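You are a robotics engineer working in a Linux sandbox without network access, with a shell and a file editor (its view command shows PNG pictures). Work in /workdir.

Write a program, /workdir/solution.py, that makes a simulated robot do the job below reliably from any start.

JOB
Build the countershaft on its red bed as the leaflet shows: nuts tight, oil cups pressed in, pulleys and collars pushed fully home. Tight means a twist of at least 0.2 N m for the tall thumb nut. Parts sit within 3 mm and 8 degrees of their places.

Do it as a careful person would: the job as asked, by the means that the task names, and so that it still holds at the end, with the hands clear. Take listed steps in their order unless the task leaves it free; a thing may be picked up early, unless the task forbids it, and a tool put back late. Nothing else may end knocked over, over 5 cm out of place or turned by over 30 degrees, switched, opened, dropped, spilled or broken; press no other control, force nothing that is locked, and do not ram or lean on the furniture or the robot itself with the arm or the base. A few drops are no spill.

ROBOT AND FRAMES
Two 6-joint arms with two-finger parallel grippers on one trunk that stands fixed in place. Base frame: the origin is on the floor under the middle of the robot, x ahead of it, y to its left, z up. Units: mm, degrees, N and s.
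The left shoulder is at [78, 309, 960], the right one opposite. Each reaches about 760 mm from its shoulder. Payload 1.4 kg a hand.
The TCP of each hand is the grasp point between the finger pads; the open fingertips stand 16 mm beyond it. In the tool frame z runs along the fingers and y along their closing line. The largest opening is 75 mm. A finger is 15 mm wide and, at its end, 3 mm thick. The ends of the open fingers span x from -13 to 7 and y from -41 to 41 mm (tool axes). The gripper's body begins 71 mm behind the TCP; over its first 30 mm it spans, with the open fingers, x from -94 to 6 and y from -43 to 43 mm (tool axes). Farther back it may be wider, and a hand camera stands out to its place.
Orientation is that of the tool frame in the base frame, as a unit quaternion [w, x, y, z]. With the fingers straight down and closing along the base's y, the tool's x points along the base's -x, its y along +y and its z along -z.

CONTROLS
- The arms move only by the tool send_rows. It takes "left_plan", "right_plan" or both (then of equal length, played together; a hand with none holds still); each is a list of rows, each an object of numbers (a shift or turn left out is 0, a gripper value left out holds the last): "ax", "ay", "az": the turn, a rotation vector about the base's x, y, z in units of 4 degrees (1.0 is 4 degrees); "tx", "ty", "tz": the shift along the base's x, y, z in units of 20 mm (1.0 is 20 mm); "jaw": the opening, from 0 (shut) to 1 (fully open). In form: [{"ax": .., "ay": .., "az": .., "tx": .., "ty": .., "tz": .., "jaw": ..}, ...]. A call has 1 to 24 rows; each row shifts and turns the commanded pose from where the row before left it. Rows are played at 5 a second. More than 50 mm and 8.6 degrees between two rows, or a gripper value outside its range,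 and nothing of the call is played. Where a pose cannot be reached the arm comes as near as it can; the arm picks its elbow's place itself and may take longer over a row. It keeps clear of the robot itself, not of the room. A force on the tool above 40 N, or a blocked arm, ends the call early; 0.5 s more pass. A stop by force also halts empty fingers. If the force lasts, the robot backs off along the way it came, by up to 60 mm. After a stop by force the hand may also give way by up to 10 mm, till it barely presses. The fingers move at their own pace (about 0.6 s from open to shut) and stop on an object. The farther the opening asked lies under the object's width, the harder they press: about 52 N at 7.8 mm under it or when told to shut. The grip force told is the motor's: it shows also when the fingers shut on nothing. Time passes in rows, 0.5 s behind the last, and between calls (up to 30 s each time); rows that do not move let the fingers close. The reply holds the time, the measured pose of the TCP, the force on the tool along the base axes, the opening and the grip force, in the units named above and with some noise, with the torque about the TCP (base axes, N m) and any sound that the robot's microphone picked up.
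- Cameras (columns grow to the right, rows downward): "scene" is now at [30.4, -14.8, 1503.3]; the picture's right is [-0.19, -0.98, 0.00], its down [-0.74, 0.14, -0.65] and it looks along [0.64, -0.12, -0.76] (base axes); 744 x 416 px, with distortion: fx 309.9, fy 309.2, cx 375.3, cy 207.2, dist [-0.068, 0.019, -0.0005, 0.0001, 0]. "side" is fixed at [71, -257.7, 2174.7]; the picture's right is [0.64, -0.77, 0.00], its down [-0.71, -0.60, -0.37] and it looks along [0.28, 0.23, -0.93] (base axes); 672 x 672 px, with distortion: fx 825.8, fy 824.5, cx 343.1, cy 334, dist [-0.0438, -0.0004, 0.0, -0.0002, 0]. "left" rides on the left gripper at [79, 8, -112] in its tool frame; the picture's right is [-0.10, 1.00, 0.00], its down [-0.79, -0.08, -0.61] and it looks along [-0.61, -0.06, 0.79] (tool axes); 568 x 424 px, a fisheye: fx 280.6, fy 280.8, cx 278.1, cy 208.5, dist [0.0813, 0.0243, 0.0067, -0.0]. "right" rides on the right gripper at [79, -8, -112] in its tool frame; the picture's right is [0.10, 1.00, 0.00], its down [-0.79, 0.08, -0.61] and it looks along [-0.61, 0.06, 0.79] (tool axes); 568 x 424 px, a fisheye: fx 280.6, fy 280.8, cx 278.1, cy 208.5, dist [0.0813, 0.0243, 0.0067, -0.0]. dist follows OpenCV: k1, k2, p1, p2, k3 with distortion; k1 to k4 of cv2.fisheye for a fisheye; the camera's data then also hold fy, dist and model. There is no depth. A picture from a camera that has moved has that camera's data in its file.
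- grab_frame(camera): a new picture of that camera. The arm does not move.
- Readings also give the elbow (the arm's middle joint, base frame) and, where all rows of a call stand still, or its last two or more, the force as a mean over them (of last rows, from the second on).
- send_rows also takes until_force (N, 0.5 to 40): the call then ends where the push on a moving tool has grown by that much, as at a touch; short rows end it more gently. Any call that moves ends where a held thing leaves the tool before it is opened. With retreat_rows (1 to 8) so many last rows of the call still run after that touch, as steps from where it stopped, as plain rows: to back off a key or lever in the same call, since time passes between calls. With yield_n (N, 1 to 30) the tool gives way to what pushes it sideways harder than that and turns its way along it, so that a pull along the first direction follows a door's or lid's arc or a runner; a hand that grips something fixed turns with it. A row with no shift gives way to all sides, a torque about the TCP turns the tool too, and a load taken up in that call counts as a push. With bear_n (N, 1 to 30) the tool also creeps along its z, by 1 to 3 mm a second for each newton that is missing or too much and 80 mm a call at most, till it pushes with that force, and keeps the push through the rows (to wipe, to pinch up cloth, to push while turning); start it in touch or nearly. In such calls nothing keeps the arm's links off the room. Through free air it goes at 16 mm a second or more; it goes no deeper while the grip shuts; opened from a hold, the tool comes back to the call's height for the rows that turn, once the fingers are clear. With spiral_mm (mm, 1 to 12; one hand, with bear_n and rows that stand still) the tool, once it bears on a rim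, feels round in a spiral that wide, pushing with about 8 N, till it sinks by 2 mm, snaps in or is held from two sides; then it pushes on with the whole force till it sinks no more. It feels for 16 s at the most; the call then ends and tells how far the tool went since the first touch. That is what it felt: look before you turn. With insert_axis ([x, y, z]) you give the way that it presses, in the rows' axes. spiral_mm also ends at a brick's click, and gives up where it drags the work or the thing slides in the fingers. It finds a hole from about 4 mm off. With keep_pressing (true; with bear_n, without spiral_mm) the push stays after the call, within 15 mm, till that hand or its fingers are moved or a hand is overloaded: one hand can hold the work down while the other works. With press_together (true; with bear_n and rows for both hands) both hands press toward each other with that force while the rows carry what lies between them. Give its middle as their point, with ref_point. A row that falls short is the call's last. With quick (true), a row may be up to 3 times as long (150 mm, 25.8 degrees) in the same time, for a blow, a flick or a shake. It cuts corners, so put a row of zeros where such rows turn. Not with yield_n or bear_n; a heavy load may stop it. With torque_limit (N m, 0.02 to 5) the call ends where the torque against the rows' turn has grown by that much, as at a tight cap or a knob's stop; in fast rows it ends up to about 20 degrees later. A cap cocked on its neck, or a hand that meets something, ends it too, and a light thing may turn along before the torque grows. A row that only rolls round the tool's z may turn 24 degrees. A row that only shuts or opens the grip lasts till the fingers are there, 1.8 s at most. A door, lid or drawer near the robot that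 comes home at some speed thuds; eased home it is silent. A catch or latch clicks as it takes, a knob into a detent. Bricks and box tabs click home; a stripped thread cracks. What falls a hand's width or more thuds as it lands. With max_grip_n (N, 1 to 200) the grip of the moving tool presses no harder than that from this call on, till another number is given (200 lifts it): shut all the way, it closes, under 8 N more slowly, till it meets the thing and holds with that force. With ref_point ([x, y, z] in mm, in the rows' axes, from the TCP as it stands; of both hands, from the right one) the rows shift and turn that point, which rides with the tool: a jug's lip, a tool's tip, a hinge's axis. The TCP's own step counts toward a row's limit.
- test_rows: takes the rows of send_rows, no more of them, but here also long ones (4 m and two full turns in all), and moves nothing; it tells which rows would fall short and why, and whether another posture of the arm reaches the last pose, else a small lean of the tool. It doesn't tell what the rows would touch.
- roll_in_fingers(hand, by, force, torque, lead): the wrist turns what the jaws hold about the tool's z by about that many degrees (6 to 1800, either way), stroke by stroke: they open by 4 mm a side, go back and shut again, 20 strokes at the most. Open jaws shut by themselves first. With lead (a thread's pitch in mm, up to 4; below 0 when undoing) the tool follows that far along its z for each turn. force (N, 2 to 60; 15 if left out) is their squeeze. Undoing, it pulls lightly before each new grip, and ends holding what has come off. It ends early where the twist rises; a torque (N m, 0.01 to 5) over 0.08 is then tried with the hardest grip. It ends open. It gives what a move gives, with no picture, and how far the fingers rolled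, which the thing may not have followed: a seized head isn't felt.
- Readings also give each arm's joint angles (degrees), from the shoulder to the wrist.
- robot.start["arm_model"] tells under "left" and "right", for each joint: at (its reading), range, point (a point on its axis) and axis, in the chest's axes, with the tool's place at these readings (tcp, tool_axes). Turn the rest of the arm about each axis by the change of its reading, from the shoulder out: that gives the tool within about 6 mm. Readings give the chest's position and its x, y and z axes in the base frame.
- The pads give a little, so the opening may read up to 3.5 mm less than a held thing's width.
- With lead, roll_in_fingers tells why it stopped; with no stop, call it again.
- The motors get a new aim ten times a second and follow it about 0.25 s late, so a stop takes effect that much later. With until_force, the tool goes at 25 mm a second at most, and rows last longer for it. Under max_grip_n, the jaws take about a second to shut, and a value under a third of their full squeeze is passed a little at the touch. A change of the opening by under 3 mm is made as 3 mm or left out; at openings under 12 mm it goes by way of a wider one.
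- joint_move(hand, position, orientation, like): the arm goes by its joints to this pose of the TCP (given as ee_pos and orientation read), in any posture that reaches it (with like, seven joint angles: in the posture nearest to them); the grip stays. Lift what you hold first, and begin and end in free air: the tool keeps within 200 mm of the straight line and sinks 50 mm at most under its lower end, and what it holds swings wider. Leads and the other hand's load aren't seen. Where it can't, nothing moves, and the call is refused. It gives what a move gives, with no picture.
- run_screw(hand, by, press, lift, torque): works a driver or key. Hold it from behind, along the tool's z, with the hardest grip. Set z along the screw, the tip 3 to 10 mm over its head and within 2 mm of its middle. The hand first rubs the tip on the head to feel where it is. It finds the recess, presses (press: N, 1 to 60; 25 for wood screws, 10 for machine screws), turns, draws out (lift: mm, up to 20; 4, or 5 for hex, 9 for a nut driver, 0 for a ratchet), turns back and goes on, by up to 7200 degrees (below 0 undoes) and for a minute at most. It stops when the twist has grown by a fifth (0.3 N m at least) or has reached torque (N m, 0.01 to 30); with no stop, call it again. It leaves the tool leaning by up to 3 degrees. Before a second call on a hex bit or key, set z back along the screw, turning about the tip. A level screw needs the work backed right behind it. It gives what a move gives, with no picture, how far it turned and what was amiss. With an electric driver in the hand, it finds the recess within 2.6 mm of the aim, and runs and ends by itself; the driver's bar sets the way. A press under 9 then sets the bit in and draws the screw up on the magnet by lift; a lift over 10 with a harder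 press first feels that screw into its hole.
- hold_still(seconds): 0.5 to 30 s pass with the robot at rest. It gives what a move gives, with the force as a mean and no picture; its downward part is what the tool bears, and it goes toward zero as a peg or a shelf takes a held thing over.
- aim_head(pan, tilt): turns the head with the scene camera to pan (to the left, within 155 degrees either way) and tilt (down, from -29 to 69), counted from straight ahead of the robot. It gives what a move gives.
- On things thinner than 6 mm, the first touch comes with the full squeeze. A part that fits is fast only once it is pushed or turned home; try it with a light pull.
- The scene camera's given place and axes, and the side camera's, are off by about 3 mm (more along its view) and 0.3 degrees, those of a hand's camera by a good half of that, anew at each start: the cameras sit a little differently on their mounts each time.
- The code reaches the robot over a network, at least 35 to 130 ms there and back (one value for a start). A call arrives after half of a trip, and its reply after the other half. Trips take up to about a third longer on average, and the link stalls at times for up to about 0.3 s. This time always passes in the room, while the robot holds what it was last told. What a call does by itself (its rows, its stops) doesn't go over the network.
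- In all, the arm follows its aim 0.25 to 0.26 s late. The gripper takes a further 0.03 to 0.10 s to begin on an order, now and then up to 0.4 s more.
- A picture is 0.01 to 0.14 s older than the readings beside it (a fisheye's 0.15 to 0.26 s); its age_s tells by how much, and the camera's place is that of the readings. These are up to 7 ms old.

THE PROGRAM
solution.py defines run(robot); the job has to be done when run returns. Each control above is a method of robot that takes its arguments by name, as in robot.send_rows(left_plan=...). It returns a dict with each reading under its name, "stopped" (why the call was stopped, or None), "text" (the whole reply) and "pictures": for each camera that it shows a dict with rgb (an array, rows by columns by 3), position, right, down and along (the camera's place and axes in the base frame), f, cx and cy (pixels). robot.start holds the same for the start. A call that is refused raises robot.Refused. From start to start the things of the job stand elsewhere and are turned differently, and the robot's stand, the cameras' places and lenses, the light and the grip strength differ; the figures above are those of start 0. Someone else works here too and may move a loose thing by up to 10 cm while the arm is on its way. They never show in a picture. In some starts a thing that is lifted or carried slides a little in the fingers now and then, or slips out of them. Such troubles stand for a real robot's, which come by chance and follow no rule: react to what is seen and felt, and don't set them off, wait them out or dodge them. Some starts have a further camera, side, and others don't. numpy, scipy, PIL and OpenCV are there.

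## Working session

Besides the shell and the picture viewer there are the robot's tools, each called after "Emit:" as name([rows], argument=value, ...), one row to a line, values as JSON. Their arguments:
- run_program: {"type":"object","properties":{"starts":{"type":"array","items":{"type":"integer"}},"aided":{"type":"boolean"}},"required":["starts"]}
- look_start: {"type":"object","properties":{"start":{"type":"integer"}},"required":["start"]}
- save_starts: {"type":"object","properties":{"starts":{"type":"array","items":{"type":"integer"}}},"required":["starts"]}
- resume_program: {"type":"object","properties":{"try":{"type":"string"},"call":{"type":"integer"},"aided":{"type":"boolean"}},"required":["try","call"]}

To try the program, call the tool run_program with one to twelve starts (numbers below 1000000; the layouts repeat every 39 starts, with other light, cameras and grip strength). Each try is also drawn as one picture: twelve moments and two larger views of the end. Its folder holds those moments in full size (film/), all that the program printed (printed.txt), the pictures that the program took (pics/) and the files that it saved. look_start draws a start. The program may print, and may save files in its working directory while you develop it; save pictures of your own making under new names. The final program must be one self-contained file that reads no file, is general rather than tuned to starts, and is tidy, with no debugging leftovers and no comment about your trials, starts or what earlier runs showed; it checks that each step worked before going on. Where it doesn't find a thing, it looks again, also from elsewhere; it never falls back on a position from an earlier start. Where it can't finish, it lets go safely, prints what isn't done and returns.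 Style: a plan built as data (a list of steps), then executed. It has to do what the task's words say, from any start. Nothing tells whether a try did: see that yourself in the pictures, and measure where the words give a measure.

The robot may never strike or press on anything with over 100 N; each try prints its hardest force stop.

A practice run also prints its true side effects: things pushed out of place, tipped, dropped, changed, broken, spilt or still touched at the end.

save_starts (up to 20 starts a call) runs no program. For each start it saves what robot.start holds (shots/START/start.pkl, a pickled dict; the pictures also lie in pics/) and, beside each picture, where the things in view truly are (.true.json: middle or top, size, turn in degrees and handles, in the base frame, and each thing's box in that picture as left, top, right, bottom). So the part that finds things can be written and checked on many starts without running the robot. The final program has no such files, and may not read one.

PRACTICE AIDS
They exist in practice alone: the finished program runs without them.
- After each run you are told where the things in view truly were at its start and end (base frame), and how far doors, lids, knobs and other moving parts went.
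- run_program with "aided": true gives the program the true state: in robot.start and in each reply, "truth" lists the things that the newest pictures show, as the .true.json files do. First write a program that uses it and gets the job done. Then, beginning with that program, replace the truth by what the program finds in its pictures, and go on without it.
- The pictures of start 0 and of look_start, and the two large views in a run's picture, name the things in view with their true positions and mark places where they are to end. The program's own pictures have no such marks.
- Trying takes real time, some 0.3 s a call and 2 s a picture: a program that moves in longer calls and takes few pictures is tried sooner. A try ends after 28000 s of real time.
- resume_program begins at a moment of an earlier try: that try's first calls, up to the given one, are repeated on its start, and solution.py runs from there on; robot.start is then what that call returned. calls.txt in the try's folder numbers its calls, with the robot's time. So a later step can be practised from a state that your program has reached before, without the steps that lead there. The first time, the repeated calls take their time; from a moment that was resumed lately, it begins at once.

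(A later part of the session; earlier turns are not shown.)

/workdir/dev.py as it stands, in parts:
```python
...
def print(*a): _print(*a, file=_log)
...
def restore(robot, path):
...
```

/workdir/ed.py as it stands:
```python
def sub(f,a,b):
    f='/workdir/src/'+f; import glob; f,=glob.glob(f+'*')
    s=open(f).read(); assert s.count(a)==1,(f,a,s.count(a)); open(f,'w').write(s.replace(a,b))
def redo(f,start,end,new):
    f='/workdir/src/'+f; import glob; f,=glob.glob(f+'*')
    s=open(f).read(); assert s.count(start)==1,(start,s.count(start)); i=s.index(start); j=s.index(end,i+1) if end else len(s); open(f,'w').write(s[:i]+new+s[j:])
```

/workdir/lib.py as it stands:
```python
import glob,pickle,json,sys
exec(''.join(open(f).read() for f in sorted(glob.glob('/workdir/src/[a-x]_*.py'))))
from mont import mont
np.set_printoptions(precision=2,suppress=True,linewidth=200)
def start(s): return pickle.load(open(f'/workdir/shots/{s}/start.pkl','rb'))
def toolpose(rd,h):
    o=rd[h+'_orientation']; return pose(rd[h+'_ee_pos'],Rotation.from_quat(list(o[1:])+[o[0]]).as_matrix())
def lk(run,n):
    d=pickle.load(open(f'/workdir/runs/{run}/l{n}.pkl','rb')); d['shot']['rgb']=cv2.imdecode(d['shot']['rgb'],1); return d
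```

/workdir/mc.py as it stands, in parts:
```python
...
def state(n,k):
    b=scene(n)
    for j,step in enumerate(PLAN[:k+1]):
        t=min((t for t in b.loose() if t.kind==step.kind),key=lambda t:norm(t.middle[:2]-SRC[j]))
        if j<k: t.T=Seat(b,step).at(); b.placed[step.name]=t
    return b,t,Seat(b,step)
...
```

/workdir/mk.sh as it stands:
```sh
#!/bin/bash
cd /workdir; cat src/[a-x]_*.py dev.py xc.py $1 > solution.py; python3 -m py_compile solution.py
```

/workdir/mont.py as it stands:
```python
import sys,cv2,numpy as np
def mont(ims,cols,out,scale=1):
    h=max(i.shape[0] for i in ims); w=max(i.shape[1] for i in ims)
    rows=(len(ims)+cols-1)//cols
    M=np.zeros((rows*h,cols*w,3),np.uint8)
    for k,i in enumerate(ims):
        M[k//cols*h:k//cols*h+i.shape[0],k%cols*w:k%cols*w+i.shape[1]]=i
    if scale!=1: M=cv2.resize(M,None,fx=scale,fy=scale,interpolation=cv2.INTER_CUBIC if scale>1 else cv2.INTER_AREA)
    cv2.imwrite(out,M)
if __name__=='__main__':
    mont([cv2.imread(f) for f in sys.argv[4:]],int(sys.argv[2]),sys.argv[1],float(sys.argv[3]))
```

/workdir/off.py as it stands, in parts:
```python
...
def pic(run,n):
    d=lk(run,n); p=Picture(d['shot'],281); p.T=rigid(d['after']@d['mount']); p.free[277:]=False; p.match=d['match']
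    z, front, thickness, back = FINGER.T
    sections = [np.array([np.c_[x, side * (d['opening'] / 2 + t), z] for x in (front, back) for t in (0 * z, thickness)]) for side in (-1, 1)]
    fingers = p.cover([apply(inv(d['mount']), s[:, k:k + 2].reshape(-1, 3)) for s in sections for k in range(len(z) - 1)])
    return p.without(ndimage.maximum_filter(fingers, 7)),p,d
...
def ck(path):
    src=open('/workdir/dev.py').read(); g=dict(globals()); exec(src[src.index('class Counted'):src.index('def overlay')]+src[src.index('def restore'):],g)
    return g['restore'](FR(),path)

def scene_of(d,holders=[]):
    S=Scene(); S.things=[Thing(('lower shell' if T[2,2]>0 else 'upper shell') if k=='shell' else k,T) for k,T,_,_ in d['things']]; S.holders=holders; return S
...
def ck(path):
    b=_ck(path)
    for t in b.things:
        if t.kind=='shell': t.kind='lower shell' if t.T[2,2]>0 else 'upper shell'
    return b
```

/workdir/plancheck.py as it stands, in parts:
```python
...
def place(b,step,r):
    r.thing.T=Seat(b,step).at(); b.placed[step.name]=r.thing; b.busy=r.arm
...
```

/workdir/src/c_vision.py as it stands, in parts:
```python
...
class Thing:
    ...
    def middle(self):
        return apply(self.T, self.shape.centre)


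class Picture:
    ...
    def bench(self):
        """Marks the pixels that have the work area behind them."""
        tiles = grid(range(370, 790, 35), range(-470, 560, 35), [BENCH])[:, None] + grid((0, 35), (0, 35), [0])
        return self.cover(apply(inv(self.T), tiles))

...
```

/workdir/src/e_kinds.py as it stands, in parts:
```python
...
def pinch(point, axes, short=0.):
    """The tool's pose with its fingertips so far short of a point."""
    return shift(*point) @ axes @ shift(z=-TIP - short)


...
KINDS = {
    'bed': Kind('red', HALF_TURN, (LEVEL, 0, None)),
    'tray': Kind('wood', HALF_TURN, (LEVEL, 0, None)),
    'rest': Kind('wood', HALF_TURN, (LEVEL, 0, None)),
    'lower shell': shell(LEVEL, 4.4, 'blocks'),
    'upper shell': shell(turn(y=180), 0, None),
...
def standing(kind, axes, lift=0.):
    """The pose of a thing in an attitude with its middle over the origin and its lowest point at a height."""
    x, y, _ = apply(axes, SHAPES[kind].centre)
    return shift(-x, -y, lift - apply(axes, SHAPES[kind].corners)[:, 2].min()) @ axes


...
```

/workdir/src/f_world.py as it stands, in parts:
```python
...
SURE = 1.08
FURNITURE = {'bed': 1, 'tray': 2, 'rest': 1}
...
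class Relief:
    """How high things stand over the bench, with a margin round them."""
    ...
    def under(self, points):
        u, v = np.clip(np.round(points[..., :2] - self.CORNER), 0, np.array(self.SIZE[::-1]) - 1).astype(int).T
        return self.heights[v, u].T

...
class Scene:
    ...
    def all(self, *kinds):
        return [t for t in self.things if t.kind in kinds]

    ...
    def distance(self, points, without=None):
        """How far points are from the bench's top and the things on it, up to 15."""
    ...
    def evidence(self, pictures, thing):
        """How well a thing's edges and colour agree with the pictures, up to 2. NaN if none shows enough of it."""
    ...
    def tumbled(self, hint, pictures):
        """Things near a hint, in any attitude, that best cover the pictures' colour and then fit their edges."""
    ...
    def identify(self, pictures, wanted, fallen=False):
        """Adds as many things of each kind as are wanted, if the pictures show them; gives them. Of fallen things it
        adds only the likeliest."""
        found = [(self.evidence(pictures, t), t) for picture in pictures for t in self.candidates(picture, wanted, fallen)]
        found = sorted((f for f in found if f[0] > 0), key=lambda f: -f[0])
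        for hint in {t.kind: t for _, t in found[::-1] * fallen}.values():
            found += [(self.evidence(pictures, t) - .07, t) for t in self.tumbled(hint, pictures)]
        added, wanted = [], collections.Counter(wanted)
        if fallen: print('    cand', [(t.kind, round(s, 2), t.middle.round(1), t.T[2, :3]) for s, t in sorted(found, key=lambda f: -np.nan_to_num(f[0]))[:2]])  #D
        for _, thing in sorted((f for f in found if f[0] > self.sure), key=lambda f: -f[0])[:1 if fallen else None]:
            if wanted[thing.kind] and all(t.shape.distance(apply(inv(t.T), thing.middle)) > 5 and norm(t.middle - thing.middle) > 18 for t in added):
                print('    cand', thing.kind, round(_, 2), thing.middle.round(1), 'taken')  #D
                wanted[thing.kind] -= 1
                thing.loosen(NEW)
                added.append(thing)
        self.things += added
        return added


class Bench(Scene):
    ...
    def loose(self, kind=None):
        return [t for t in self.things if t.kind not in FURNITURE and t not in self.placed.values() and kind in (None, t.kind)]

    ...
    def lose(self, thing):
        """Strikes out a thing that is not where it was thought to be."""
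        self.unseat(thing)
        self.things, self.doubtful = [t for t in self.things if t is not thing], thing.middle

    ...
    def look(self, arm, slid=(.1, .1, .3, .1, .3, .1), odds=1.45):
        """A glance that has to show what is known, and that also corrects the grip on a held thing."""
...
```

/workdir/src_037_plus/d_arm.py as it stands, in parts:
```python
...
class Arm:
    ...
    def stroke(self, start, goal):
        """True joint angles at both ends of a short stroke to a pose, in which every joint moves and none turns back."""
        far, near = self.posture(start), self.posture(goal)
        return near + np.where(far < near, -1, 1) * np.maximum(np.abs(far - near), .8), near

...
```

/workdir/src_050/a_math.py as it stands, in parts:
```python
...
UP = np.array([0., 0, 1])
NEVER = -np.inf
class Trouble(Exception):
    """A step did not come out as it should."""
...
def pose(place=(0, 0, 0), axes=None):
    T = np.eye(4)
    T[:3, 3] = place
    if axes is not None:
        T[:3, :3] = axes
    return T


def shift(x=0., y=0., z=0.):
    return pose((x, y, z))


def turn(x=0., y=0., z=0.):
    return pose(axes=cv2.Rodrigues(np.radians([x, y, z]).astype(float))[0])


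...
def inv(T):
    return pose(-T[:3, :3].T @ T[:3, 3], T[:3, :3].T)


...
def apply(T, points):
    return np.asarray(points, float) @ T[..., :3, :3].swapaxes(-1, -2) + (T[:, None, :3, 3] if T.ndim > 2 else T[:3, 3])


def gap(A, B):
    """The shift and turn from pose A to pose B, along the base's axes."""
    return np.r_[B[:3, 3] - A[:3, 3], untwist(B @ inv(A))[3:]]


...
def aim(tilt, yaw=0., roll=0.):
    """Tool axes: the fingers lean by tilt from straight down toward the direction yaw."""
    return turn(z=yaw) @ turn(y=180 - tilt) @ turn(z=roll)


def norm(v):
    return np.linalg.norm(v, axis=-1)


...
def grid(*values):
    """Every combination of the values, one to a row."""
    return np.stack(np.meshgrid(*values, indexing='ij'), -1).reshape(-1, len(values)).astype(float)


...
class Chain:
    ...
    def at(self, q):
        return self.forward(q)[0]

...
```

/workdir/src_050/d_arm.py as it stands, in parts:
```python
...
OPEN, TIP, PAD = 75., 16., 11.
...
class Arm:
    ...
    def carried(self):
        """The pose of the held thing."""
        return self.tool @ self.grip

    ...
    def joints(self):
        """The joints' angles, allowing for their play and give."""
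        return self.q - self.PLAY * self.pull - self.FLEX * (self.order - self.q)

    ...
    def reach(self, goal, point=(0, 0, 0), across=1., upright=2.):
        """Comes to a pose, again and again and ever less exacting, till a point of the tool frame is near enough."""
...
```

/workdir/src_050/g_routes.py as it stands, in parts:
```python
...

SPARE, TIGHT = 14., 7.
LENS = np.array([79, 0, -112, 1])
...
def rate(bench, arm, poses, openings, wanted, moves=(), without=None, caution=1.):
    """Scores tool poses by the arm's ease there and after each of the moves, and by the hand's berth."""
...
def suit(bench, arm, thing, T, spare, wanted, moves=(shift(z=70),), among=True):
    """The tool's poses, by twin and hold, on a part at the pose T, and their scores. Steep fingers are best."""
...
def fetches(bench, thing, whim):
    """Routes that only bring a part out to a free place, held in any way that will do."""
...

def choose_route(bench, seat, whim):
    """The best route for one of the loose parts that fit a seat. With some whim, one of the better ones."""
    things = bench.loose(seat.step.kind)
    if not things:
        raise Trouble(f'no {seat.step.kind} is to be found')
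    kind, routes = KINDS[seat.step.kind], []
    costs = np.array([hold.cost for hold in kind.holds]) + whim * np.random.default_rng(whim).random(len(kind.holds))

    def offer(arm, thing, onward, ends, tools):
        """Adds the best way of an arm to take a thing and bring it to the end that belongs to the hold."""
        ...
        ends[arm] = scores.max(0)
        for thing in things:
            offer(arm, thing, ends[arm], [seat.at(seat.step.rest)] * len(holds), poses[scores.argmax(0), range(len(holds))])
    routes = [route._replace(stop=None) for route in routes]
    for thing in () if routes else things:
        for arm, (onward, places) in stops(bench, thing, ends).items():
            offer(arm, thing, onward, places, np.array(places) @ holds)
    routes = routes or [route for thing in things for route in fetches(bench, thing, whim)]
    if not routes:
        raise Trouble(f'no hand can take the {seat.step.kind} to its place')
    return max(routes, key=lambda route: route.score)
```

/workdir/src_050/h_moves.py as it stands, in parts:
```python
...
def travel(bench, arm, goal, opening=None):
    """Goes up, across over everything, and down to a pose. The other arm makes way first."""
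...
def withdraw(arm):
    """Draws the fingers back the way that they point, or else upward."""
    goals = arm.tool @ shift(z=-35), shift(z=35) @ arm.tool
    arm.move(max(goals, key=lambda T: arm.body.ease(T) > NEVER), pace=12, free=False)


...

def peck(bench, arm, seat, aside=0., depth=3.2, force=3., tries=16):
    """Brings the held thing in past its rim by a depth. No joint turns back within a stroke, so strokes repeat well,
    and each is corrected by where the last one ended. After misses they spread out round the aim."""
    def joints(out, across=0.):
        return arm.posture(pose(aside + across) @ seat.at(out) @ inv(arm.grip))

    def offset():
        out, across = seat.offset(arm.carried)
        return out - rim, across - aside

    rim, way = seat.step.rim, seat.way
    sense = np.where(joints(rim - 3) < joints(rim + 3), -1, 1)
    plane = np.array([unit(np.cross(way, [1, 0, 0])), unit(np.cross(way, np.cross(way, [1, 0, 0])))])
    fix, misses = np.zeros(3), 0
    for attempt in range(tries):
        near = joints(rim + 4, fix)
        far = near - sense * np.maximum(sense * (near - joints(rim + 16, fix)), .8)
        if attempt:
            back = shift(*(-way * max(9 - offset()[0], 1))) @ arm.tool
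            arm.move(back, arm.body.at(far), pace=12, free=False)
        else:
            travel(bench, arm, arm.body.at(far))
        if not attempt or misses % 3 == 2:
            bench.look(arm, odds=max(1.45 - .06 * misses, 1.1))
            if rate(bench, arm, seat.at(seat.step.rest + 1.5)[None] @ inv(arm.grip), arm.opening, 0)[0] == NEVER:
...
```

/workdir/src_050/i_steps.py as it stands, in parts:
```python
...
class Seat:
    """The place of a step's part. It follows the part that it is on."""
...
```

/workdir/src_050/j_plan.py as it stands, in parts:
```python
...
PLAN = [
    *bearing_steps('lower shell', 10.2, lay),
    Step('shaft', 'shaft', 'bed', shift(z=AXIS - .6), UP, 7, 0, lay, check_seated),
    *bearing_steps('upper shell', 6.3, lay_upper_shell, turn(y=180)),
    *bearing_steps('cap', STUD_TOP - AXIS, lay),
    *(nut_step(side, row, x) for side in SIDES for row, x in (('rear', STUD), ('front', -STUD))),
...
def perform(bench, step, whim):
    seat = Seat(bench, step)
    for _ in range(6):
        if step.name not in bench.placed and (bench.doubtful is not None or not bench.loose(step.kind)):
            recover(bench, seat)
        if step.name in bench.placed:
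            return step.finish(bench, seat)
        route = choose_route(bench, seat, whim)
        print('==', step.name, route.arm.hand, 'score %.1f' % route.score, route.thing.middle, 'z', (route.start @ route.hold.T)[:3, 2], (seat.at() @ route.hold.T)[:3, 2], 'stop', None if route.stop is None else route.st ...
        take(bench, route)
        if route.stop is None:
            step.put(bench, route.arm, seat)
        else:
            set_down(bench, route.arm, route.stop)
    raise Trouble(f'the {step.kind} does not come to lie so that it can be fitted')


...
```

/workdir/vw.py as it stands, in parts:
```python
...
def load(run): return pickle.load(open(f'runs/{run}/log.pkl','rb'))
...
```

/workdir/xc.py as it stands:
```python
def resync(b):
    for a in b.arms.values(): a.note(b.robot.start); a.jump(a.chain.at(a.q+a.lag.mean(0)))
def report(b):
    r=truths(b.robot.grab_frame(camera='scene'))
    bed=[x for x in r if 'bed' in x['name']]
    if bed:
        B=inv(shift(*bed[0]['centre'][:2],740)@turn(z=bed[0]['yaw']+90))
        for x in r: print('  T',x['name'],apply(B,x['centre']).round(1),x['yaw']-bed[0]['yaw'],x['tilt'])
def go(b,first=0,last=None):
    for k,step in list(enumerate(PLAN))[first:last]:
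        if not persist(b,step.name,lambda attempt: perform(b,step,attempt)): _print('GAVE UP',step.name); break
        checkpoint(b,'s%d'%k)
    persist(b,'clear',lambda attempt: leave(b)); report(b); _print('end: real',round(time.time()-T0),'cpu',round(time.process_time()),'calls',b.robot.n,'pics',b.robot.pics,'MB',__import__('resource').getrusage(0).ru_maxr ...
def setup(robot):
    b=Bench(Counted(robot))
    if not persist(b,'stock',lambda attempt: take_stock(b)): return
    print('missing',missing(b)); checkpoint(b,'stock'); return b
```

```bash
cd /workdir && python3 - <<'E'
from ed import *
sub('f',"""        for hint in {t.kind: t for _, t in found[::-1] * fallen}.values():
            found += [(self.evidence(pictures, t) - .07, t) for t in self.tumbled(hint, pictures)]
""","""        if fallen and found and found[0][0] < 1.62:
            for hint in {t.kind: t for _, t in found[::-1]}.values():
                found += [(self.evidence(pictures, t) - .07, t) for t in self.tumbled(hint, pictures)]
""")
E
cat > t67.py <<'E'
from off import *
import lib,builtins,time
lib.print=lambda *a:0
b=ck('runs/050_start31/t166.ck'); two=b.loose('lower shell'); b.things=[t for t in b.things if t not in two]
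first=b.identify([pic('050_start31',n)[0] for n in (25,26)],{'lower shell':1},True)[0]; b.things.remove(first)
pickle.dump([first.T,two[0].T],open('two.pkl','wb'))
for t in (first,two[0]):
    b.things.append(t); t0=time.time()
    try:
        r=choose_route(b,Seat(b,PLAN[0]),0); T=r.start@r.hold.T; builtins.print(r.arm.hand,r.score,r.hold.width,T[:3,1],T[:3,2],r.stop is not None,time.time()-t0)
    except Trouble as e: builtins.print(e)
    b.things.remove(t)
E
python3 t67.py; cat mcf.py | head -40; sed -n '/^class Chain/,$p' src/a_math.py; grep -n "def aim" -A5 src/a_math.py; grep -n "^FINGER" -B2 -A4 src/*.py
```

```text
import sys; pat=sys.argv[1:]; sys.argv=['',0,0]
from mc import *
for f in sorted(glob.glob('v/fail_*.pkl')):
    n,k,T=pickle.load(open(f,'rb'))
    if pat and PLAN[k].kind.split()[-1] not in pat: continue
    b,t,seat=state(n,k); t.T=T; t0=time.time()
    b.things=[x for x in b.things if x is t or x.kind!=t.kind or x in b.placed.values()]
    pick=[suit(b,a,t,T,TIGHT,4)[1].max().round() for a in b.arms.values()]
    try: R=choose_route(b,seat,0); res=('FETCH' if R.hold.cost==0 and R.spare==TIGHT and R.stop is not None and R.start is t.T else 'ok')+' %.0f'%R.score
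    except Trouble: res='FAIL'
    builtins.print(res,f[7:-4],t.kind,'up',T[2,:3].round(1),'k',k,'n',n,t.middle.round(),apply(inv(b.placed['bed'].T),t.middle).round()[:2],'pick',*pick,'spots',*[p.round()[:2] for p,_ in free_spots(b,t)][:3*(max(pick)>NEVER and res=='FAIL')],'%.0fs'%(time.time()-t0),flush=True)
class Chain:
    """The joints of one arm."""
    JOINTS = [0, 1, 3, 4, 5, 6]

    def __init__(self, start, hand):
        model = start['arm_model'][hand]
        chest = rigid(pose(start['chest position'], np.transpose(start['chest axes'])))
        self.rest, self.limits, axes, points = (
            np.array(model[key], float)[self.JOINTS] for key in ('at', 'range', 'axis', 'point'))
        self.limits[2, 0] = 16  # the elbow is never straightened
        self.axes = unit(axes @ chest[:3, :3].T)
        self.points = apply(chest, points)
        self.tool = chest @ rigid(pose(model['tcp'], np.transpose(model['tool_axes'])))

    def bent(self, flaws):
        """This chain with its joints' zeros, its base's place and turn, and its tool's place off by flaws."""
        other, base = copy.copy(self), shift(*self.points[0]) @ twist(flaws[6:12]) @ shift(*-self.points[0])
        other.rest, other.tool = self.rest - flaws[:6], base @ self.tool @ shift(*flaws[12:])
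        other.axes, other.points = self.axes @ base[:3, :3].T, apply(base, self.points)
        return other

    def rates(self, q):
        """The tool's shift and turn for a unit of each flaw."""
        T, J = self.forward(q)
        base = np.eye(6)
        base[:3, 3:] = np.radians(np.cross(np.eye(3), T[:3, 3] - self.points[0])).T
        return np.hstack([J, base, np.eye(6, 3) @ T[:3, :3]])

    def forward(self, q):
        """The tool's pose, and its shift and turn for a degree of each joint."""
        T, axes, points = np.eye(4), np.empty((6, 3)), np.empty((6, 3))
        for k in range(6):
            axes[k], points[k] = T[:3, :3] @ self.axes[k], apply(T, self.points[k])
            R = cv2.Rodrigues(self.axes[k] * np.radians(q[k] - self.rest[k]))[0]
            T = T @ pose(self.points[k] - R @ self.points[k], R)
        T = T @ self.tool
        return T, np.vstack([np.radians(np.cross(axes, T[:3, 3] - points)).T, axes.T])

    def at(self, q):
        return self.forward(q)[0]

    def angles(self, goals):
        """Joint angles for an array of poses, to about a degree. Out of reach, the elbow's is 0."""
        mirror = np.where([1, 0, 0, 0, 1, 1], -np.sign(self.axes[0, 2]), 1)
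        down, side, _, _, fore, roll = self.axes * mirror[:, None]
        base = inv(pose(self.points[0], np.c_[np.cross(down, side), side, -down]))
        wrist = self.points[5] + roll * ((self.points[4] - self.points[5]) @ roll)
        shoulder, *links = np.diff(apply(base, [*self.points[:4], wrist]) @ [1, 0, 1j])
        before, after = np.c_[fore, side, np.cross(fore, side)], np.c_[fore, np.cross(roll, fore), roll]
        change = base @ goals.reshape(-1, 4, 4) @ inv(self.tool)
        x, y, z = (change @ [*wrist, 1]).T[:3]
        yaw = np.arctan2(y, x)
        R = (base[:3, :3] @ before).T @ Rotation.from_euler('z', -yaw[:, None]).as_matrix() @ change[:, :3, :3] @ after
        pitch, swing = np.arctan2(R[:, 0, 2], R[:, 2, 2]), np.arcsin(side @ roll) - np.arcsin(R[:, 1, 2].clip(-1, 1))
        span = np.hypot(x, y) + 1j * z - links[2] * np.exp(-1j * pitch) - shoulder
        upper, lower, far = abs(links[0]), abs(links[1]), np.abs(span)
        arm = upper * span / far * np.exp(1j * np.arccos(((upper ** 2 + far ** 2 - lower ** 2) / (2 * upper * far)).clip(-1, 1)))
        first, second = np.angle(links[0] / arm), np.angle(links[1] / (span - arm))
        turns = [-yaw, first, second - first, pitch - second, swing, np.arctan2(R[:, 1, 0], R[:, 1, 1])]
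        q = self.rest + mirror * np.degrees(turns).T
        middle = self.limits.mean(1)
        return ((q - middle + 180) % 360 - 180 + middle).reshape(*goals.shape[:-2], 6)

    def solve(self, goal, q=None, margin=2.5):
        """Exact joint angles for a pose, or for the nearest one that keeps the joints a margin off their ends."""
        low, high = self.limits.T + [[margin], [-margin]]
        q = np.clip(self.angles(goal) if q is None else q, low, high)
        for _ in range(40):
            T, J = self.forward(q)
            for _ in range(3):
                step = np.linalg.solve(J.T @ J + .002 * np.eye(6), J.T @ gap(T, goal))
                J = J * np.where(step < 0, q > low, q < high)
            size = np.abs(step).max()
            q = np.clip(q + step * 20 / max(size, 20), low, high)
            if size < .003:
                break
        return q

    def room(self, q):
        """How far the nearest joint is from its end."""
        return np.minimum(q - self.limits[:, 0], self.limits[:, 1] - q).min(-1)

    def ease(self, goals):
        """How well poses are reached: 0 if with room to spare, less if barely, NEVER if not."""
        q = self.angles(goals)
        spare = np.minimum(self.room(q) - 14, (q[..., 2] - 50) * .4)
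        return np.where(spare > -10, np.minimum(spare, 0) / 3, NEVER)
88:def aim(tilt, yaw=0., roll=0.):
89-    """Tool axes: the fingers lean by tilt from straight down toward the direction yaw."""
90-    return turn(z=yaw) @ turn(y=180 - tilt) @ turn(z=roll)
91-
92-
93-def norm(v):
src/d_arm.py-6-CLEAR_ROWS = 281  # beyond these, a hand's camera sees the gripper's body
src/d_arm.py-7-ROW = np.repeat([20., 4.], 3)
src/d_arm.py:8:FINGER = np.array([  # along the tool's z: front edge, thickness, back edge
src/d_arm.py-9-    (15.5, 6.5, 2.6, -6.5), (4, 6.5, 4.7, -17.1), (-3, 6.6, 5.8, -21.7), (-12, 6.7, 7.5, -27.4),
src/d_arm.py-10-    (-25, 7, 12.6, -35.4), (-40, 7, 18.8, -60), (-50, 8, 23, -92), (-70, 8, 28, -94)])
src/d_arm.py-11-
src/d_arm.py-12-Traceback (most recent call last):
  File "/workdir/t67.py", line 5, in <module>
    first=b.identify([pic('050_start31',n)[0] for n in (25,26)],{'lower shell':1},True)[0]; b.things.remove(first)
          ~~~~~~~~~~~~~~~~~~~~~~~~~~~~~~~~~~~~~~~~~~~~~~~~~~~~~~~~~~~~~~~~~~~~~~~~~~~~~^^^
IndexError: list index out of range
```

```bash
cd /workdir && cat > t68.py <<'E'
from off import *
import lib,builtins,time
b=ck('runs/050_start31/t166.ck'); two=b.loose('lower shell'); b.things=[t for t in b.things if t not in two]; b.sure=SURE
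for ns in ((25,26),(20,22),(20,23),(22,23),(26,27)):
    r=b.identify([pic('050_start31',n)[0] for n in ns],{'lower shell':1},True)
    for t in r: b.things.remove(t)
E
python3 t68.py | cut -c1-200; sed -i 's/(25,26)/(22,23)/' t67.py; python3 t67.py; cat mc.py
```

```text
    cand [('lower shell', np.float64(1.03), array([579.7, 152.2, 758.1]), array([-0.68, -0.58,  0.46])), ('lower shell', np.float64(1.01), array([581.6, 157.8, 761.8]), array([-0.39, -0.48,  0.79]))]
    cand [('lower shell', np.float64(1.03), array([579.8, 157. , 763. ]), array([-0.5 , -0.49,  0.71])), ('lower shell', np.float64(0.93), array([578.5, 158. , 758.4]), array([-0.59, -0.76,  0.28]))]
    cand []
    cand [('lower shell', np.float64(1.16), array([579.1, 154.7, 762.8]), array([-0.63, -0.47,  0.62])), ('lower shell', np.float64(1.12), array([579.1, 154.1, 762.4]), array([-0.66, -0.47,  0.59]))]
    cand lower shell 1.16 [579.1 154.7 762.8] taken
    cand [('lower shell', np.float64(1.04), array([581. , 156.1, 759.4]), array([-0.52, -0.41,  0.75])), ('lower shell', np.float64(1.03), array([579.8, 156.6, 760.3]), array([-0.53, -0.41,  0.75]))]
left -8.706930517476366 34.8 [-0.79  0.38 -0.47] [ 0.49 -0.07 -0.87] False 0.04337644577026367
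no hand can take the lower shell to its place
from plancheck import *
import lib
rng=np.random.default_rng(int(sys.argv[1])); N=int(sys.argv[2]); only=sys.argv[3:] 
SRC={0:(465,212),1:(465,-152),3:(530,212),4:(530,-152),5:(615,212),6:(615,-152),7:(465,280),8:(530,280),9:(465,-220),10:(530,-220),11:(615,280),12:(615,-220),13:(465,348),14:(551,348),15:(499,-288),16:(636,348),17:(600,-288),2:(480,30)}
def state(n,k):
    b=scene(n)
    for j,step in enumerate(PLAN[:k+1]):
        t=min((t for t in b.loose() if t.kind==step.kind),key=lambda t:norm(t.middle[:2]-SRC[j]))
        if j<k: t.T=Seat(b,step).at(); b.placed[step.name]=t
    return b,t,Seat(b,step)
def drop(b,t,seat):
    rel=Relief([x for x in b.things+b.holders if x is not t]); a=t.middle; e=seat.at(seat.step.rim+15)[:3,3]
    r=rng.integers(len(KINDS[t.kind].rests))
    while 1:
        p=a+rng.random()*(e-a)+rng.normal(0,30,3); p[2]=rel.under(p)
        T=shift(*p)@turn(z=rng.uniform(0,360))@standing(t.kind,KINDS[t.kind].rests[r][0])
        C=apply(T,t.shape.corners); C=np.vstack([C,(C+C.mean(0))/2]); C[:,2]=np.maximum(C[:,2],p[2]+2)
        if p[2]<757 and p[0]>400 and b.distance(C,t).min()>.5 and np.ptp(rel.under(p+grid((-6,6),(-6,6),[0])))<1: return r,T
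if __name__=='__main__':
  for i in range(N):
    n=rng.integers(39); k=rng.choice([k for k in range(18) if not only or PLAN[k].kind.split()[-1] in only]); b,t,seat=state(n,k); r,t.T=drop(b,t,seat); T0=t.T; t0=time.time(); o=[]
    try:
        for _ in range(4):
            R=choose_route(b,seat,0); o.append('%s%.0f'%(R.arm.hand[0],R.score))
            if R.stop is None: break
            kind=KINDS[t.kind]; c=apply(R.stop,t.shape.centre); z=apply(R.stop,t.shape.corners)[:,2].min()
            opts=[(angle_between(y@tip@ax@kind.twins,R.stop).min(),y@standing(t.kind,ax)) for ax,tips in kind.rests for tip in tips for y in about('z',range(-90,270,45))]
            R.thing.T=shift(*c[:2],z)@min(opts,key=lambda x:x[0])[1]
        if R.thing is not t:
            b.things.remove(R.thing); b.things=[x for x in b.things if x is t or x.kind!=t.kind or x in b.placed.values()]; R=choose_route(b,seat,0); o=['%s%.0f'%(R.arm.hand[0],R.score)+'+'*(R.stop is not None)]
        res='ok'
    except Trouble as e: res='FAIL'
    builtins.print(res,t.kind.split()[-1],r,'k',k,'n',n,apply(T0,t.shape.centre).round(),'bedframe',apply(inv(b.placed['bed'].T)@T0,t.shape.centre).round()[:2],*o,'%.0fs'%(time.time()-t0),flush=True)
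    if res=='FAIL': pickle.dump((n,k,T0),open(f'/workdir/v/fail_{sys.argv[1]}_{i}.pkl','wb'))
```

```bash
cd /workdir && cat > t68.py <<'E'
from off import *
for ns in ((25,26),(20,22),(20,23),(26,27)):
    b=scene_of(lk('050_start31',ns[1])); r=b.identify([pic('050_start31',n)[0] for n in ns],{'lower shell':1},True)
E
python3 t68.py | cut -c1-110; rm -f v/fail_*.pkl; export OMP_NUM_THREADS=1; (timeout 420 python3 mc.py 11 150 > mc1.txt &  timeout 420 python3 mc.py 12 150 > mc2.txt; wait); cat mc1.txt mc2.txt | cut -d' ' -f1 | sort | uniq -c; grep -h FAIL mc1.txt mc2.txt | sort
```

```text
    cand [('lower shell', np.float64(1.26), array([581.3, 152.7, 758.4]), array([-0.63, -0.48,  0.61])), ('low
    cand lower shell 1.26 [581.3 152.7 758.4] taken
    cand [('lower shell', np.float64(1.18), array([581. , 152.6, 758.9]), array([-0.64, -0.5 ,  0.59])), ('low
    cand lower shell 1.18 [581.  152.6 758.9] taken
    cand [('lower shell', np.float64(1.14), array([581.7, 152.6, 757.5]), array([-0.63, -0.48,  0.61])), ('low
    cand lower shell 1.14 [581.7 152.6 757.5] taken
    cand [('lower shell', np.float64(1.22), array([581. , 152.8, 758.2]), array([-0.63, -0.46,  0.62])), ('low
    cand lower shell 1.22 [581.  152.8 758.2] taken
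      2 FAIL
     70 ok
FAIL shaft 0 k 2 n 18 [592.  48. 768.] bedframe [-42. -23.] 3s
FAIL shell 0 k 0 n 20 [658.  23. 764.] bedframe [33. 19.] r-8 11s
```

```bash
cd /workdir && wc -l mc1.txt mc2.txt; awk '{t=$NF+0; if (t>25) print}' mc1.txt mc2.txt | head; sed -n '/^class Slab/,/^class Shape/p' src/b_shapes.py | head -5; sed -n '/    def distance(self, points)/,/^def/p' src/b_shapes.py
```

```text
  32 mc1.txt
  40 mc2.txt
  72 total
ok cup 0 k 12 n 23 [ 627. -184.  760.] bedframe [  -6. -192.] r-29 r-13 31s
ok cup 2 k 11 n 35 [591. 258. 767.] bedframe [-21. 241.] l-29+ 30s
ok nut 1 k 8 n 0 [523. 126. 751.] bedframe [-68. 120.] l-27+ 29s
ok nut 1 k 8 n 19 [539. 215. 763.] bedframe [-114.  152.] l-23+ 27s
ok nut 1 k 9 n 7 [ 544. -166.  763.] bedframe [ -18. -198.] r-22+ 31s
ok cup 0 k 12 n 4 [ 621. -132.  760.] bedframe [  -2. -140.] r-36 l-16 29s
ok nut 2 k 7 n 2 [625. 151. 755.] bedframe [ 19. 130.] l-16+ 30s
ok nut 0 k 10 n 6 [ 528. -192.  764.] bedframe [-126. -224.] r-20 r-12 32s
ok nut 2 k 8 n 7 [585. 267. 766.] bedframe [-128.  222.] l-31+ 30s
ok nut 1 k 10 n 34 [ 559. -139.  763.] bedframe [ -16. -145.] r-26 r-12 32s
class Slab:
    """An outline with holes, drawn out along y or z. Shading counts by `matt` for its edges."""

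    def __init__(self, axis, low, high, outline, holes=(), top=None, rims=(True, True), matt=1.):
        self.order = [0, 1, 2] if axis == 'z' else [0, 2, 1]
    def distance(self, points):
        low, cells = self.field
        index = np.clip(points - low + .5, 0, np.array(cells.shape) - 1).astype(int)
        return cells[index[..., 0], index[..., 1], index[..., 2]]


def block(x0, x1, y0, y1, top):
```

```bash
cd /workdir && python3 - <<'E'
from ed import *
sub('g','''def choose_route(bench, seat, whim):
    """The best route for one of the loose parts that fit a seat. With some whim, one of the better ones."""''','''def rakings(bench, thing):
    """Strokes of the fingertips that shove a part along, best toward the robot: score, arm, first and last pose."""
    corners, options = apply(thing.T, thing.shape.corners), grid(range(15, 76, 5), range(-75, 76, 15), range(4, 29, 6))
    axes, low = np.array([pinch((0, 0, 0), aim(tilt, yaw)) for tilt, yaw, _ in options]), corners[:, 2].min()
    for angle, length in grid(range(60, 301, 20), (25, 55)):
        way = turn(z=angle)[:3, 0]
        moves = np.array([pose(way * far) for far in np.linspace(0, length, 5)[1:]])
        behind = np.r_[thing.middle[:2], low + 9] - way * ((thing.middle - corners) @ way).max()
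        poses = np.array([pose(behind - way * back) for back in options[:, 2]]) @ axes
        gain = abs(thing.middle[0] - 480) - abs(thing.middle[0] + way[0] * length - 480) + length / 3
        gain -= 400 * (bench.distance(apply(moves, corners + 2 * UP - 5 * way), thing) <= 0).mean(1).max()
        for arm in bench.arms.values():
            scores = rate(bench, arm, poses, RAKE, 3, [shift(z=40)], caution=.4) + (gain - options[:, 2]) / 5
            for move in moves:
                scores[scores > NEVER / 2] += rate(bench, arm, move @ poses[scores > NEVER / 2], RAKE, 2, without=thing, caution=.4)
            if scores.max() > NEVER / 2:
                yield scores.max(), arm, poses[scores.argmax()], moves[-1] @ poses[scores.argmax()]


def choose_route(bench, seat, whim):
    """The best route, if any, for one of the loose parts that fit a seat. With some whim, one of the better ones."""''')
sub('g','''    if not routes:
        raise Trouble(f'no hand can take the {seat.step.kind} to its place')
    return max(routes, key=lambda route: route.score)''','''    return max(routes, key=lambda route: route.score, default=None)''')
sub('g','SPARE, TIGHT = 14., 7.','SPARE, TIGHT, RAKE = 14., 7., 8.')
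sub('h','def peck(','''def rake(bench, thing, whim):
    """Shoves a part that no hand can take to another place."""
    chance = np.random.default_rng(whim)
    strokes = sorted(rakings(bench, thing), key=lambda stroke: stroke[0] + 2 * whim * chance.random())
    if not strokes:
        raise Trouble(f'no hand can get at the {thing.kind}')
    _, arm, start, end = strokes[-1]
    print('== rake', thing.kind, thing.middle, arm.hand, round(_, 1), start[:3, 2], gap(start, end)[:2])  #D
    travel(bench, arm, start @ shift(z=-35), RAKE)
    bench.look(arm)
    arm.move(start, pace=12, free=False)
    arm.reach(start, (0, 0, TIP), 2, 1.5)
    bench.lose(thing)
    arm.move(end, pace=5, free=False)
    bench.doubtful = apply(end, (0, 0, TIP))
    withdraw(arm)


def peck(''')
sub('j','''        route = choose_route(bench, seat, whim)
''','''        route = choose_route(bench, seat, whim)
        if route is None:
            rake(bench, min(bench.loose(step.kind), key=lambda t: t.middle[0]), whim)
            continue
''')
E
cat > t69.py <<'E'
import sys; pat=sys.argv[1:]; sys.argv=['',0,0]
from mc import *
from off import ck
def trial(b,t,seat):
    o=[t.kind,t.middle.round(),apply(inv(b.placed['bed'].T),t.middle).round()[:2]]
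    for _ in range(4):
        t0=time.time(); R=choose_route(b,seat,0)
        if R: o.append('ROUTE %.0f'%R.score); break
        S=sorted(rakings(b,t),key=lambda s:-s[0])
        if not S: o.append('NONE'); break
        s,arm,A,B=S[0]; d=gap(A,B)[:3]; o+=['rake %.0f'%s,arm.hand[0],A[:3,2].round(1),d[:2].round(),'%.0fs'%(time.time()-t0)]
        t.T=pose(d*(1-10/norm(d)))@t.T; C=apply(t.T,t.shape.corners); t.T=shift(z=min(0,Relief(b.all(*FURNITURE)).under(t.middle)-C[:,2].min()))@t.T
    builtins.print(*o,flush=True)
if __name__=='__main__':
  b=ck('runs/050_start31/t166.ck'); two=b.loose('lower shell'); b.things.remove(two[1]); trial(b,two[0],Seat(b,PLAN[0]))
  for f in sorted(glob.glob('v/fail_*.pkl')):
    n,k,T=pickle.load(open(f,'rb')); b,t,seat=state(n,k); t.T=T
    b.things=[x for x in b.things if x is t or x.kind!=t.kind or x in b.placed.values()]; trial(b,t,seat)
E
grep -n "^NEVER\|NEVER =" src/*.py; python3 t69.py
```

```text
src/a_math.py:19:NEVER = -np.inf
lower shell [646.  72. 764.] [43. 19.] rake -4 l [ 0.8  0.  -0.6] [-23.   9.] 19s rake -9 l [ 0.7  0.  -0.7] [-23.   9.] 18s rake 1 l [ 0.6  0.2 -0.8] [-55.   0.] 16s ROUTE -23
shaft [592.  48. 768.] [-42. -23.] rake 1 l [ 0.4 -0.4 -0.9] [ -4. -25.] 11s ROUTE -38
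lower shell [658.  23. 764.] [33. 19.] rake -27 l [ 0.6 -0.3 -0.8] [12. 22.] 13s rake -31 r [ 0.5  0.5 -0.6] [12. 22.] 13s ROUTE -29
```

```bash
cd /workdir && sed -i 's/NEVER \/ 2/NEVER/g' src/g_routes.py && cat > t70.py <<'E'
import sys; seed=int(sys.argv[1])
from t69 import *
rng=np.random.default_rng(seed); n_all=0
def takeable(b,t): return any(suit(b,a,t,t.T,TIGHT,4)[1].max()>NEVER for a in b.arms.values()) or list(fetches(b,t,0))
t00=time.time()
while time.time()-t00<300:
    n=rng.integers(39); k=rng.choice([k for k in range(18) if k!=2]); b,t,seat=state(n,k); rel=Relief([x for x in b.all(*FURNITURE)]); r=rng.integers(len(KINDS[t.kind].rests))
    while 1:
        p=seat.at(seat.step.rim+15)[:3,3]+rng.normal(0,55,3); p[2]=rel.under(p)
        T=shift(*p)@turn(z=rng.uniform(0,360))@standing(t.kind,KINDS[t.kind].rests[r][0])
        C=apply(T,t.shape.corners); C=np.vstack([C,(C+C.mean(0))/2]); C[:,2]=np.maximum(C[:,2],p[2]+2)
        if p[2]<757 and p[0]>400 and b.distance(C,t).min()>.5 and np.ptp(rel.under(p+grid((-6,6),(-6,6),[0])))<1: break
    t.T=T; n_all+=1; o=[n_all,t.kind,r,t.middle.round()[:2],apply(inv(b.placed['bed'].T),t.middle).round()[:2]]
    for j in range(4):
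        if takeable(b,t): o.append('OK'); break
        S=sorted(rakings(b,t),key=lambda s:-s[0])
        if not S: o.append('NONE'); break
        s,arm,A,B=S[0]; d=gap(A,B)[:3]; o+=['%.0f'%s,d[:2].round()]
        t.T=pose(d*(1-10/norm(d)))@t.T; C=apply(t.T,t.shape.corners); t.T=shift(z=min(0,rel.under(C).max()-C[:,2].min()))@t.T
    if j or o[-1]!='OK': builtins.print(*o,flush=True); pickle.dump((n,k,T),open(f'v/fail_{seed}_{n_all}.pkl','wb'))
builtins.print(n_all)
E
export OMP_NUM_THREADS=1; (python3 t70.py 21 > mc1.txt & python3 t70.py 22 > mc2.txt; wait); cat mc1.txt mc2.txt | tr -s ' ' | head -70
```

```text
8 cap 2 [597. 53.] [ 6. 22.] -31 [12. 22.] NONE
9 cap 1 [603. 6.] [-3. -9.] -5 [ 12. -22.] -35 [ 12. -22.] NONE
19 nut 2 [698. 39.] [ 69. -38.] NONE
22 upper shell 2 [711. 7.] [79. 22.] NONE
23 nut 0 [585. 3.] [-2. -1.] NONE
24 nut 1 [751. 18.] [120. 2.] NONE
25 oil cup 0 [633. 22.] [ 37. -18.] NONE
26 oil cup 0 [606. 35.] [-18. 29.] -74 [12. 22.] -86 [12. 22.] NONE
27 nut 2 [705. -80.] [ 37. -109.] NONE
32 upper shell 2 [622. -3.] [-13. -21.] -35 [ 4. -25.] -77 [ 4. -25.] OK
34 nut 0 [678. -16.] [ 75. -13.] NONE
35 lower shell 2 [717. 48.] [92. 45.] NONE
39 nut 0 [610. 0.] [ -3. -12.] -17 [ 12. -22.] NONE
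45 oil cup 1 [658. 19.] [25. -2.] NONE
46 nut 1 [664. 46.] [25. 21.] NONE
48 nut 0 [677. -36.] [ 83. -76.] -9 [-19. 16.] NONE
53 nut 2 [591. 37.] [ -4. -23.] -38 [ 12. -22.] NONE
54 nut 0 [694. 8.] [102. -27.] NONE
55 vee pulley 0 [752. 223.] [ 1. 210.] -6 [ 12. -22.] -9 [ 12. -22.] -14 [ 12. -22.] NONE
56 nut 0 [724. 25.] [ 88. -25.] NONE
62 nut 2 [687. 125.] [ 6. 101.] -15 [ 12. -22.] NONE
63 oil cup 1 [708. -22.] [ 76. -33.] NONE
65 oil cup 0 [651. 58.] [30. 10.] NONE
67 lower shell 1 [709. -29.] [112. -44.] NONE
69 lower shell 1 [721. 17.] [87. -9.] NONE
76 oil cup 1 [619. 15.] [9. 4.] NONE
82 cap 0 [744. 104.] [ 77. 124.] -13 [ 12. -22.] NONE
85 upper shell 2 [762. 69.] [130. 16.] NONE
90 nut 0 [636. 15.] [ 3. -4.] NONE
100 cap 2 [645. 128.] [ 37. 125.] 13 [-52. -19.] OK
105 lower shell 0 [628. 63.] [10. 9.] -3 [-23. 9.] -42 [-12. 22.] -41 [-12. 22.] OK
108 collar 0 [652. -97.] [ 58. -115.] -2 [-25. 0.] 0 [-25. 0.] 1 [-25. 0.] OK
108
2 upper shell 1 [623. 18.] [-7. 1.] -3 [ 12. -22.] -11 [ 12. -22.] NONE
4 collar 0 [764. 207.] [107. 175.] NONE
7 oil cup 2 [627. 16.] [ 31. -24.] NONE
9 cap 2 [585. -10.] [-18. -14.] -13 [ 4. -25.] -47 [ 4. -25.] OK
13 collar 0 [665. 129.] [ 17. 127.] 1 [-19. -16.] -8 [ 12. -22.] NONE
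15 cap 2 [732. -63.] [131. -42.] NONE
16 lower shell 0 [639. 23.] [26. 3.] -4 [12. 22.] -20 [12. 22.] OK
17 nut 2 [615. -21.] [ -8. -26.] -57 [ 12. -22.] -88 [ 12. -22.] NONE
18 upper shell 0 [782. 88.] [125. 93.] NONE
23 flanged pulley 0 [ 790. -129.] [ 139. -152.] NONE
29 upper shell 1 [599. -6.] [ -3. -12.] -30 [ 12. -22.] -60 [ 12. -22.] NONE
32 spacer 0 [785. 245.] [ 68. 270.] NONE
34 cap 1 [679. 11.] [78. -7.] NONE
36 nut 0 [694. -2.] [107. -3.] NONE
39 lower shell 1 [ 745. -100.] [ 55. -156.] NONE
40 collar 1 [744. -26.] [ 82. -87.] NONE
42 oil cup 1 [644. 6.] [ 9. -26.] NONE
44 nut 0 [710. 7.] [ 81. -34.] NONE
45 upper shell 0 [722. 36.] [124. -41.] NONE
63 collar 0 [815. 192.] [ 86. 221.] NONE
66 oil cup 1 [727. 24.] [91. -3.] NONE
68 lower shell 1 [609. 15.] [-0. 5.] 0 [-19. 16.] OK
73 nut 2 [692. 91.] [81. 19.] NONE
76 lower shell 1 [724. 62.] [99. 59.] NONE
80 lower shell 1 [679. 101.] [75. 84.] -0 [ 4. -25.] -1 [ -4. -25.] -7 [ -4. -25.] NONE
83 upper shell 0 [740. -86.] [142. -58.] NONE
85 nut 2 [671. 13.] [ 73. -45.] NONE
88 oil cup 2 [666. 81.] [76. 47.] NONE
92 nut 2 [651. 25.] [28. 28.] NONE
94 oil cup 0 [721. -19.] [134. -18.] NONE
101 upper shell 0 [695. -24.] [ 81. -41.] NONE
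103 oil cup 1 [607. 69.] [14. 5.] NONE
106 upper shell 2 [676. 38.] [85. 4.] NONE
107 nut 1 [659. 44.] [ 37. -16.] NONE
121 nut 1 [647. 33.] [ 26. -17.] NONE
122 nut 0 [694. 70.] [88. 39.] NONE
123 vee pulley 0 [702. 130.] [ 29. 134.] -4 [-12. -22.] -9 [ 12. -22.] -33 [ 4. -25.] NONE
```

```bash
cd /workdir && cat > t71.py <<'E'
from eps import *
E=pickle.load(open('eps.pkl','rb'))
o=[]
for run,a,b,kind,c,tilt,yaw in E:
    S=scene_of(lk(run,b)); p=apply(inv(S.all('bed')[0].T),c); o.append('%s %s (%d,%d)'%(run[1:3],kind.split()[-1],p[0],abs(p[1])))
builtins.print('; '.join(o))
E
python3 t71.py; grep -c "^[a-z ]*: stopped.*left the tool" runs/0[345]*/log.txt | grep -v ":0" | sed 's/runs.//;s/.log.txt//' | tr '\n' ' '
```

```text
44 cap (-175,119); 44 spacer (-307,167); 44 spacer (-306,167); 45 shell (-74,90); 45 cap (-209,5); 45 spacer (12,235); 45 shell (-41,120); 45 shell (-115,187); 45 shell (-189,115); 45 cap (-46,192); 45 shell (-32,120); 45 shell (-192,14); 45 shaft (-155,4); 45 shell (-107,112); 45 nut (36,198); 45 shell (-75,131); 45 shell (-231,79); 45 cap (-3,120); 45 cap (-209,6); 45 cup (5,157); 45 spacer (-30,229); 45 shaft (1,3); 46 cup (54,217); 46 shell (-145,222); 46 shaft (-83,38); 46 nut (-76,168); 46 shell (-92,128); 46 shell (-198,44); 46 shell (-175,85); 46 shell (-125,184); 46 shell (-88,390); 46 shell (-81,393); 46 shell (-176,73); 46 cap (5,162); 46 collar (70,284); 46 pulley (-12,344); 50 shell (-32,90); 50 cap (-19,159); 50 cap (-32,172); 50 cup (-38,290); 50 cup (-139,210); 50 nut (-94,158)
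030_start1:1 037_start18:2 037_start25:1 044_start3:1 044_start8:1 045_start10:10 045_start12:1 046_start19:5 046_start20:1 046_start21:3 046_start23:2 050_start31:2 050_start32:2 050_start36:1 
```

```bash
cd /workdir && python3 - <<'E'
from ed import *
sub('g',"grid(range(60, 301, 20), (25, 55))","grid(range(90, 271, 15), (25, 55))")
sub('g',"""        gain = abs(thing.middle[0] - 480) - abs(thing.middle[0] + way[0] * length - 480) + length / 3
        gain -= 400 * (bench.distance(apply(moves, corners + 2 * UP - 5 * way), thing) <= 0).mean(1).max()
        for arm in bench.arms.values():
""","""        rubs = (bench.distance(apply(moves, corners + 2 * UP - 5 * way), thing) <= 0).mean(1).max()
        gain = abs(thing.middle[0] - 480) - abs(thing.middle[0] + way[0] * length - 480) + length / 3 - 400 * rubs
        for arm in bench.arms.values() if rubs < .15 else ():
""")
sub('h',"""    fix, misses = np.zeros(3), 0
""","""    fix, misses = np.zeros(3), 0
    if (arm.carried[:3, 3] - seat.base.middle) @ seat.outward < -20:  # what slips out over the bed is hard to get at
        travel(bench, arm, arm.body.at(joints(rim + 16, np.array([-130, 0, 0]))))
""")
E
cat > xr.py <<'F'
def run(robot):
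    b=restore(robot,'/workdir/runs/050_start31/t160.ck'); resync(b); b.sure=SURE
    for t in b.loose('lower shell')[::-1]: b.lose(t)
    go(b,0,3)
F
./mk.sh xr.py
```

```text
(no output)
```

Emit:
resume_program(try="050_start31", call=160, aided=true)

```text
start 31: the program ran to its end; ended at 968 s after 293 calls; force stops 0; side effects: none; picture: runs/051_start31/film.png
truly, at the start (base frame, mm): countershaft bed middle [599.0, 59.0, 786.0], turned -98.0 degrees; bearing shell middle [465.0, 212.0, 765.0], turned -90.0 degrees; bearing shell middle [530.0, 212.0, 761.0], turned -90.0 degrees; bearing cap middle [615.0, 212.0, 765.0], turned -90.0 degrees; bearing shell middle [465.0, -152.0, 765.0], turned -90.0 degrees; bearing shell middle [530.0, -152.0, 761.0], turned -90.0 degrees; bearing cap middle [615.0, -152.0, 765.0], turned -90.0 degrees; stepped countershaft middle [480.0, 30.0, 774.0], turned -90.0 degrees; brass spacer ring middle [465.0, 348.0, 765.0], turned -90.0 degrees; vee pulley middle [551.0, 348.0, 781.0], turned -90.0 degrees; black stop collar middle [636.0, 348.0, 767.0], turned -90.0 degrees; flanged belt pulley middle [499.0, -288.0, 779.0], turned -90.0 degrees; black stop collar middle [600.0, -288.0, 767.0], turned -90.0 degrees; tall thumb nut middle [465.0, 280.0, 766.0], turned -90.0 degrees; tall thumb nut middle [530.0, 280.0, 766.0], turned -90.0 degrees; oil cup middle [615.0, 280.0, 769.0], turned -90.0 degrees
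truly, at the end (base frame, mm): countershaft bed middle [599.0, 59.0, 786.0], turned -98.0 degrees; bearing shell middle [608.0, 114.0, 797.0], turned -98.0 degrees; bearing shell middle [530.0, 212.0, 761.0], turned -90.0 degrees; bearing cap middle [615.0, 212.0, 765.0], turned -90.0 degrees; bearing shell middle [593.0, 4.0, 797.0], turned 82.0 degrees; bearing shell middle [530.0, -152.0, 761.0], turned -90.0 degrees; bearing cap middle [615.0, -152.0, 765.0], turned -90.0 degrees; stepped countershaft middle [599.0, 59.0, 805.0], turned -98.0 degrees; brass spacer ring middle [465.0, 348.0, 765.0], turned -90.0 degrees; vee pulley middle [551.0, 348.0, 781.0], turned -90.0 degrees; black stop collar middle [636.0, 348.0, 767.0], turned -90.0 degrees; flanged belt pulley middle [499.0, -288.0, 779.0], turned -90.0 degrees; black stop collar middle [600.0, -288.0, 767.0], turned -90.0 degrees; tall thumb nut middle [465.0, 280.0, 766.0], turned -90.0 degrees; tall thumb nut middle [530.0, 280.0, 766.0], turned -90.0 degrees; oil cup middle [615.0, 280.0, 769.0], turned -90.0 degrees
TROUBLE right lower shell c 371 look 104 the lower shell does not come to lie so that it can be fitted
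TROUBLE right lower shell c 380 look 106 the lower shell is no longer where it was
end: real 892 cpu 186 calls 453 pics 122 MB 515
```

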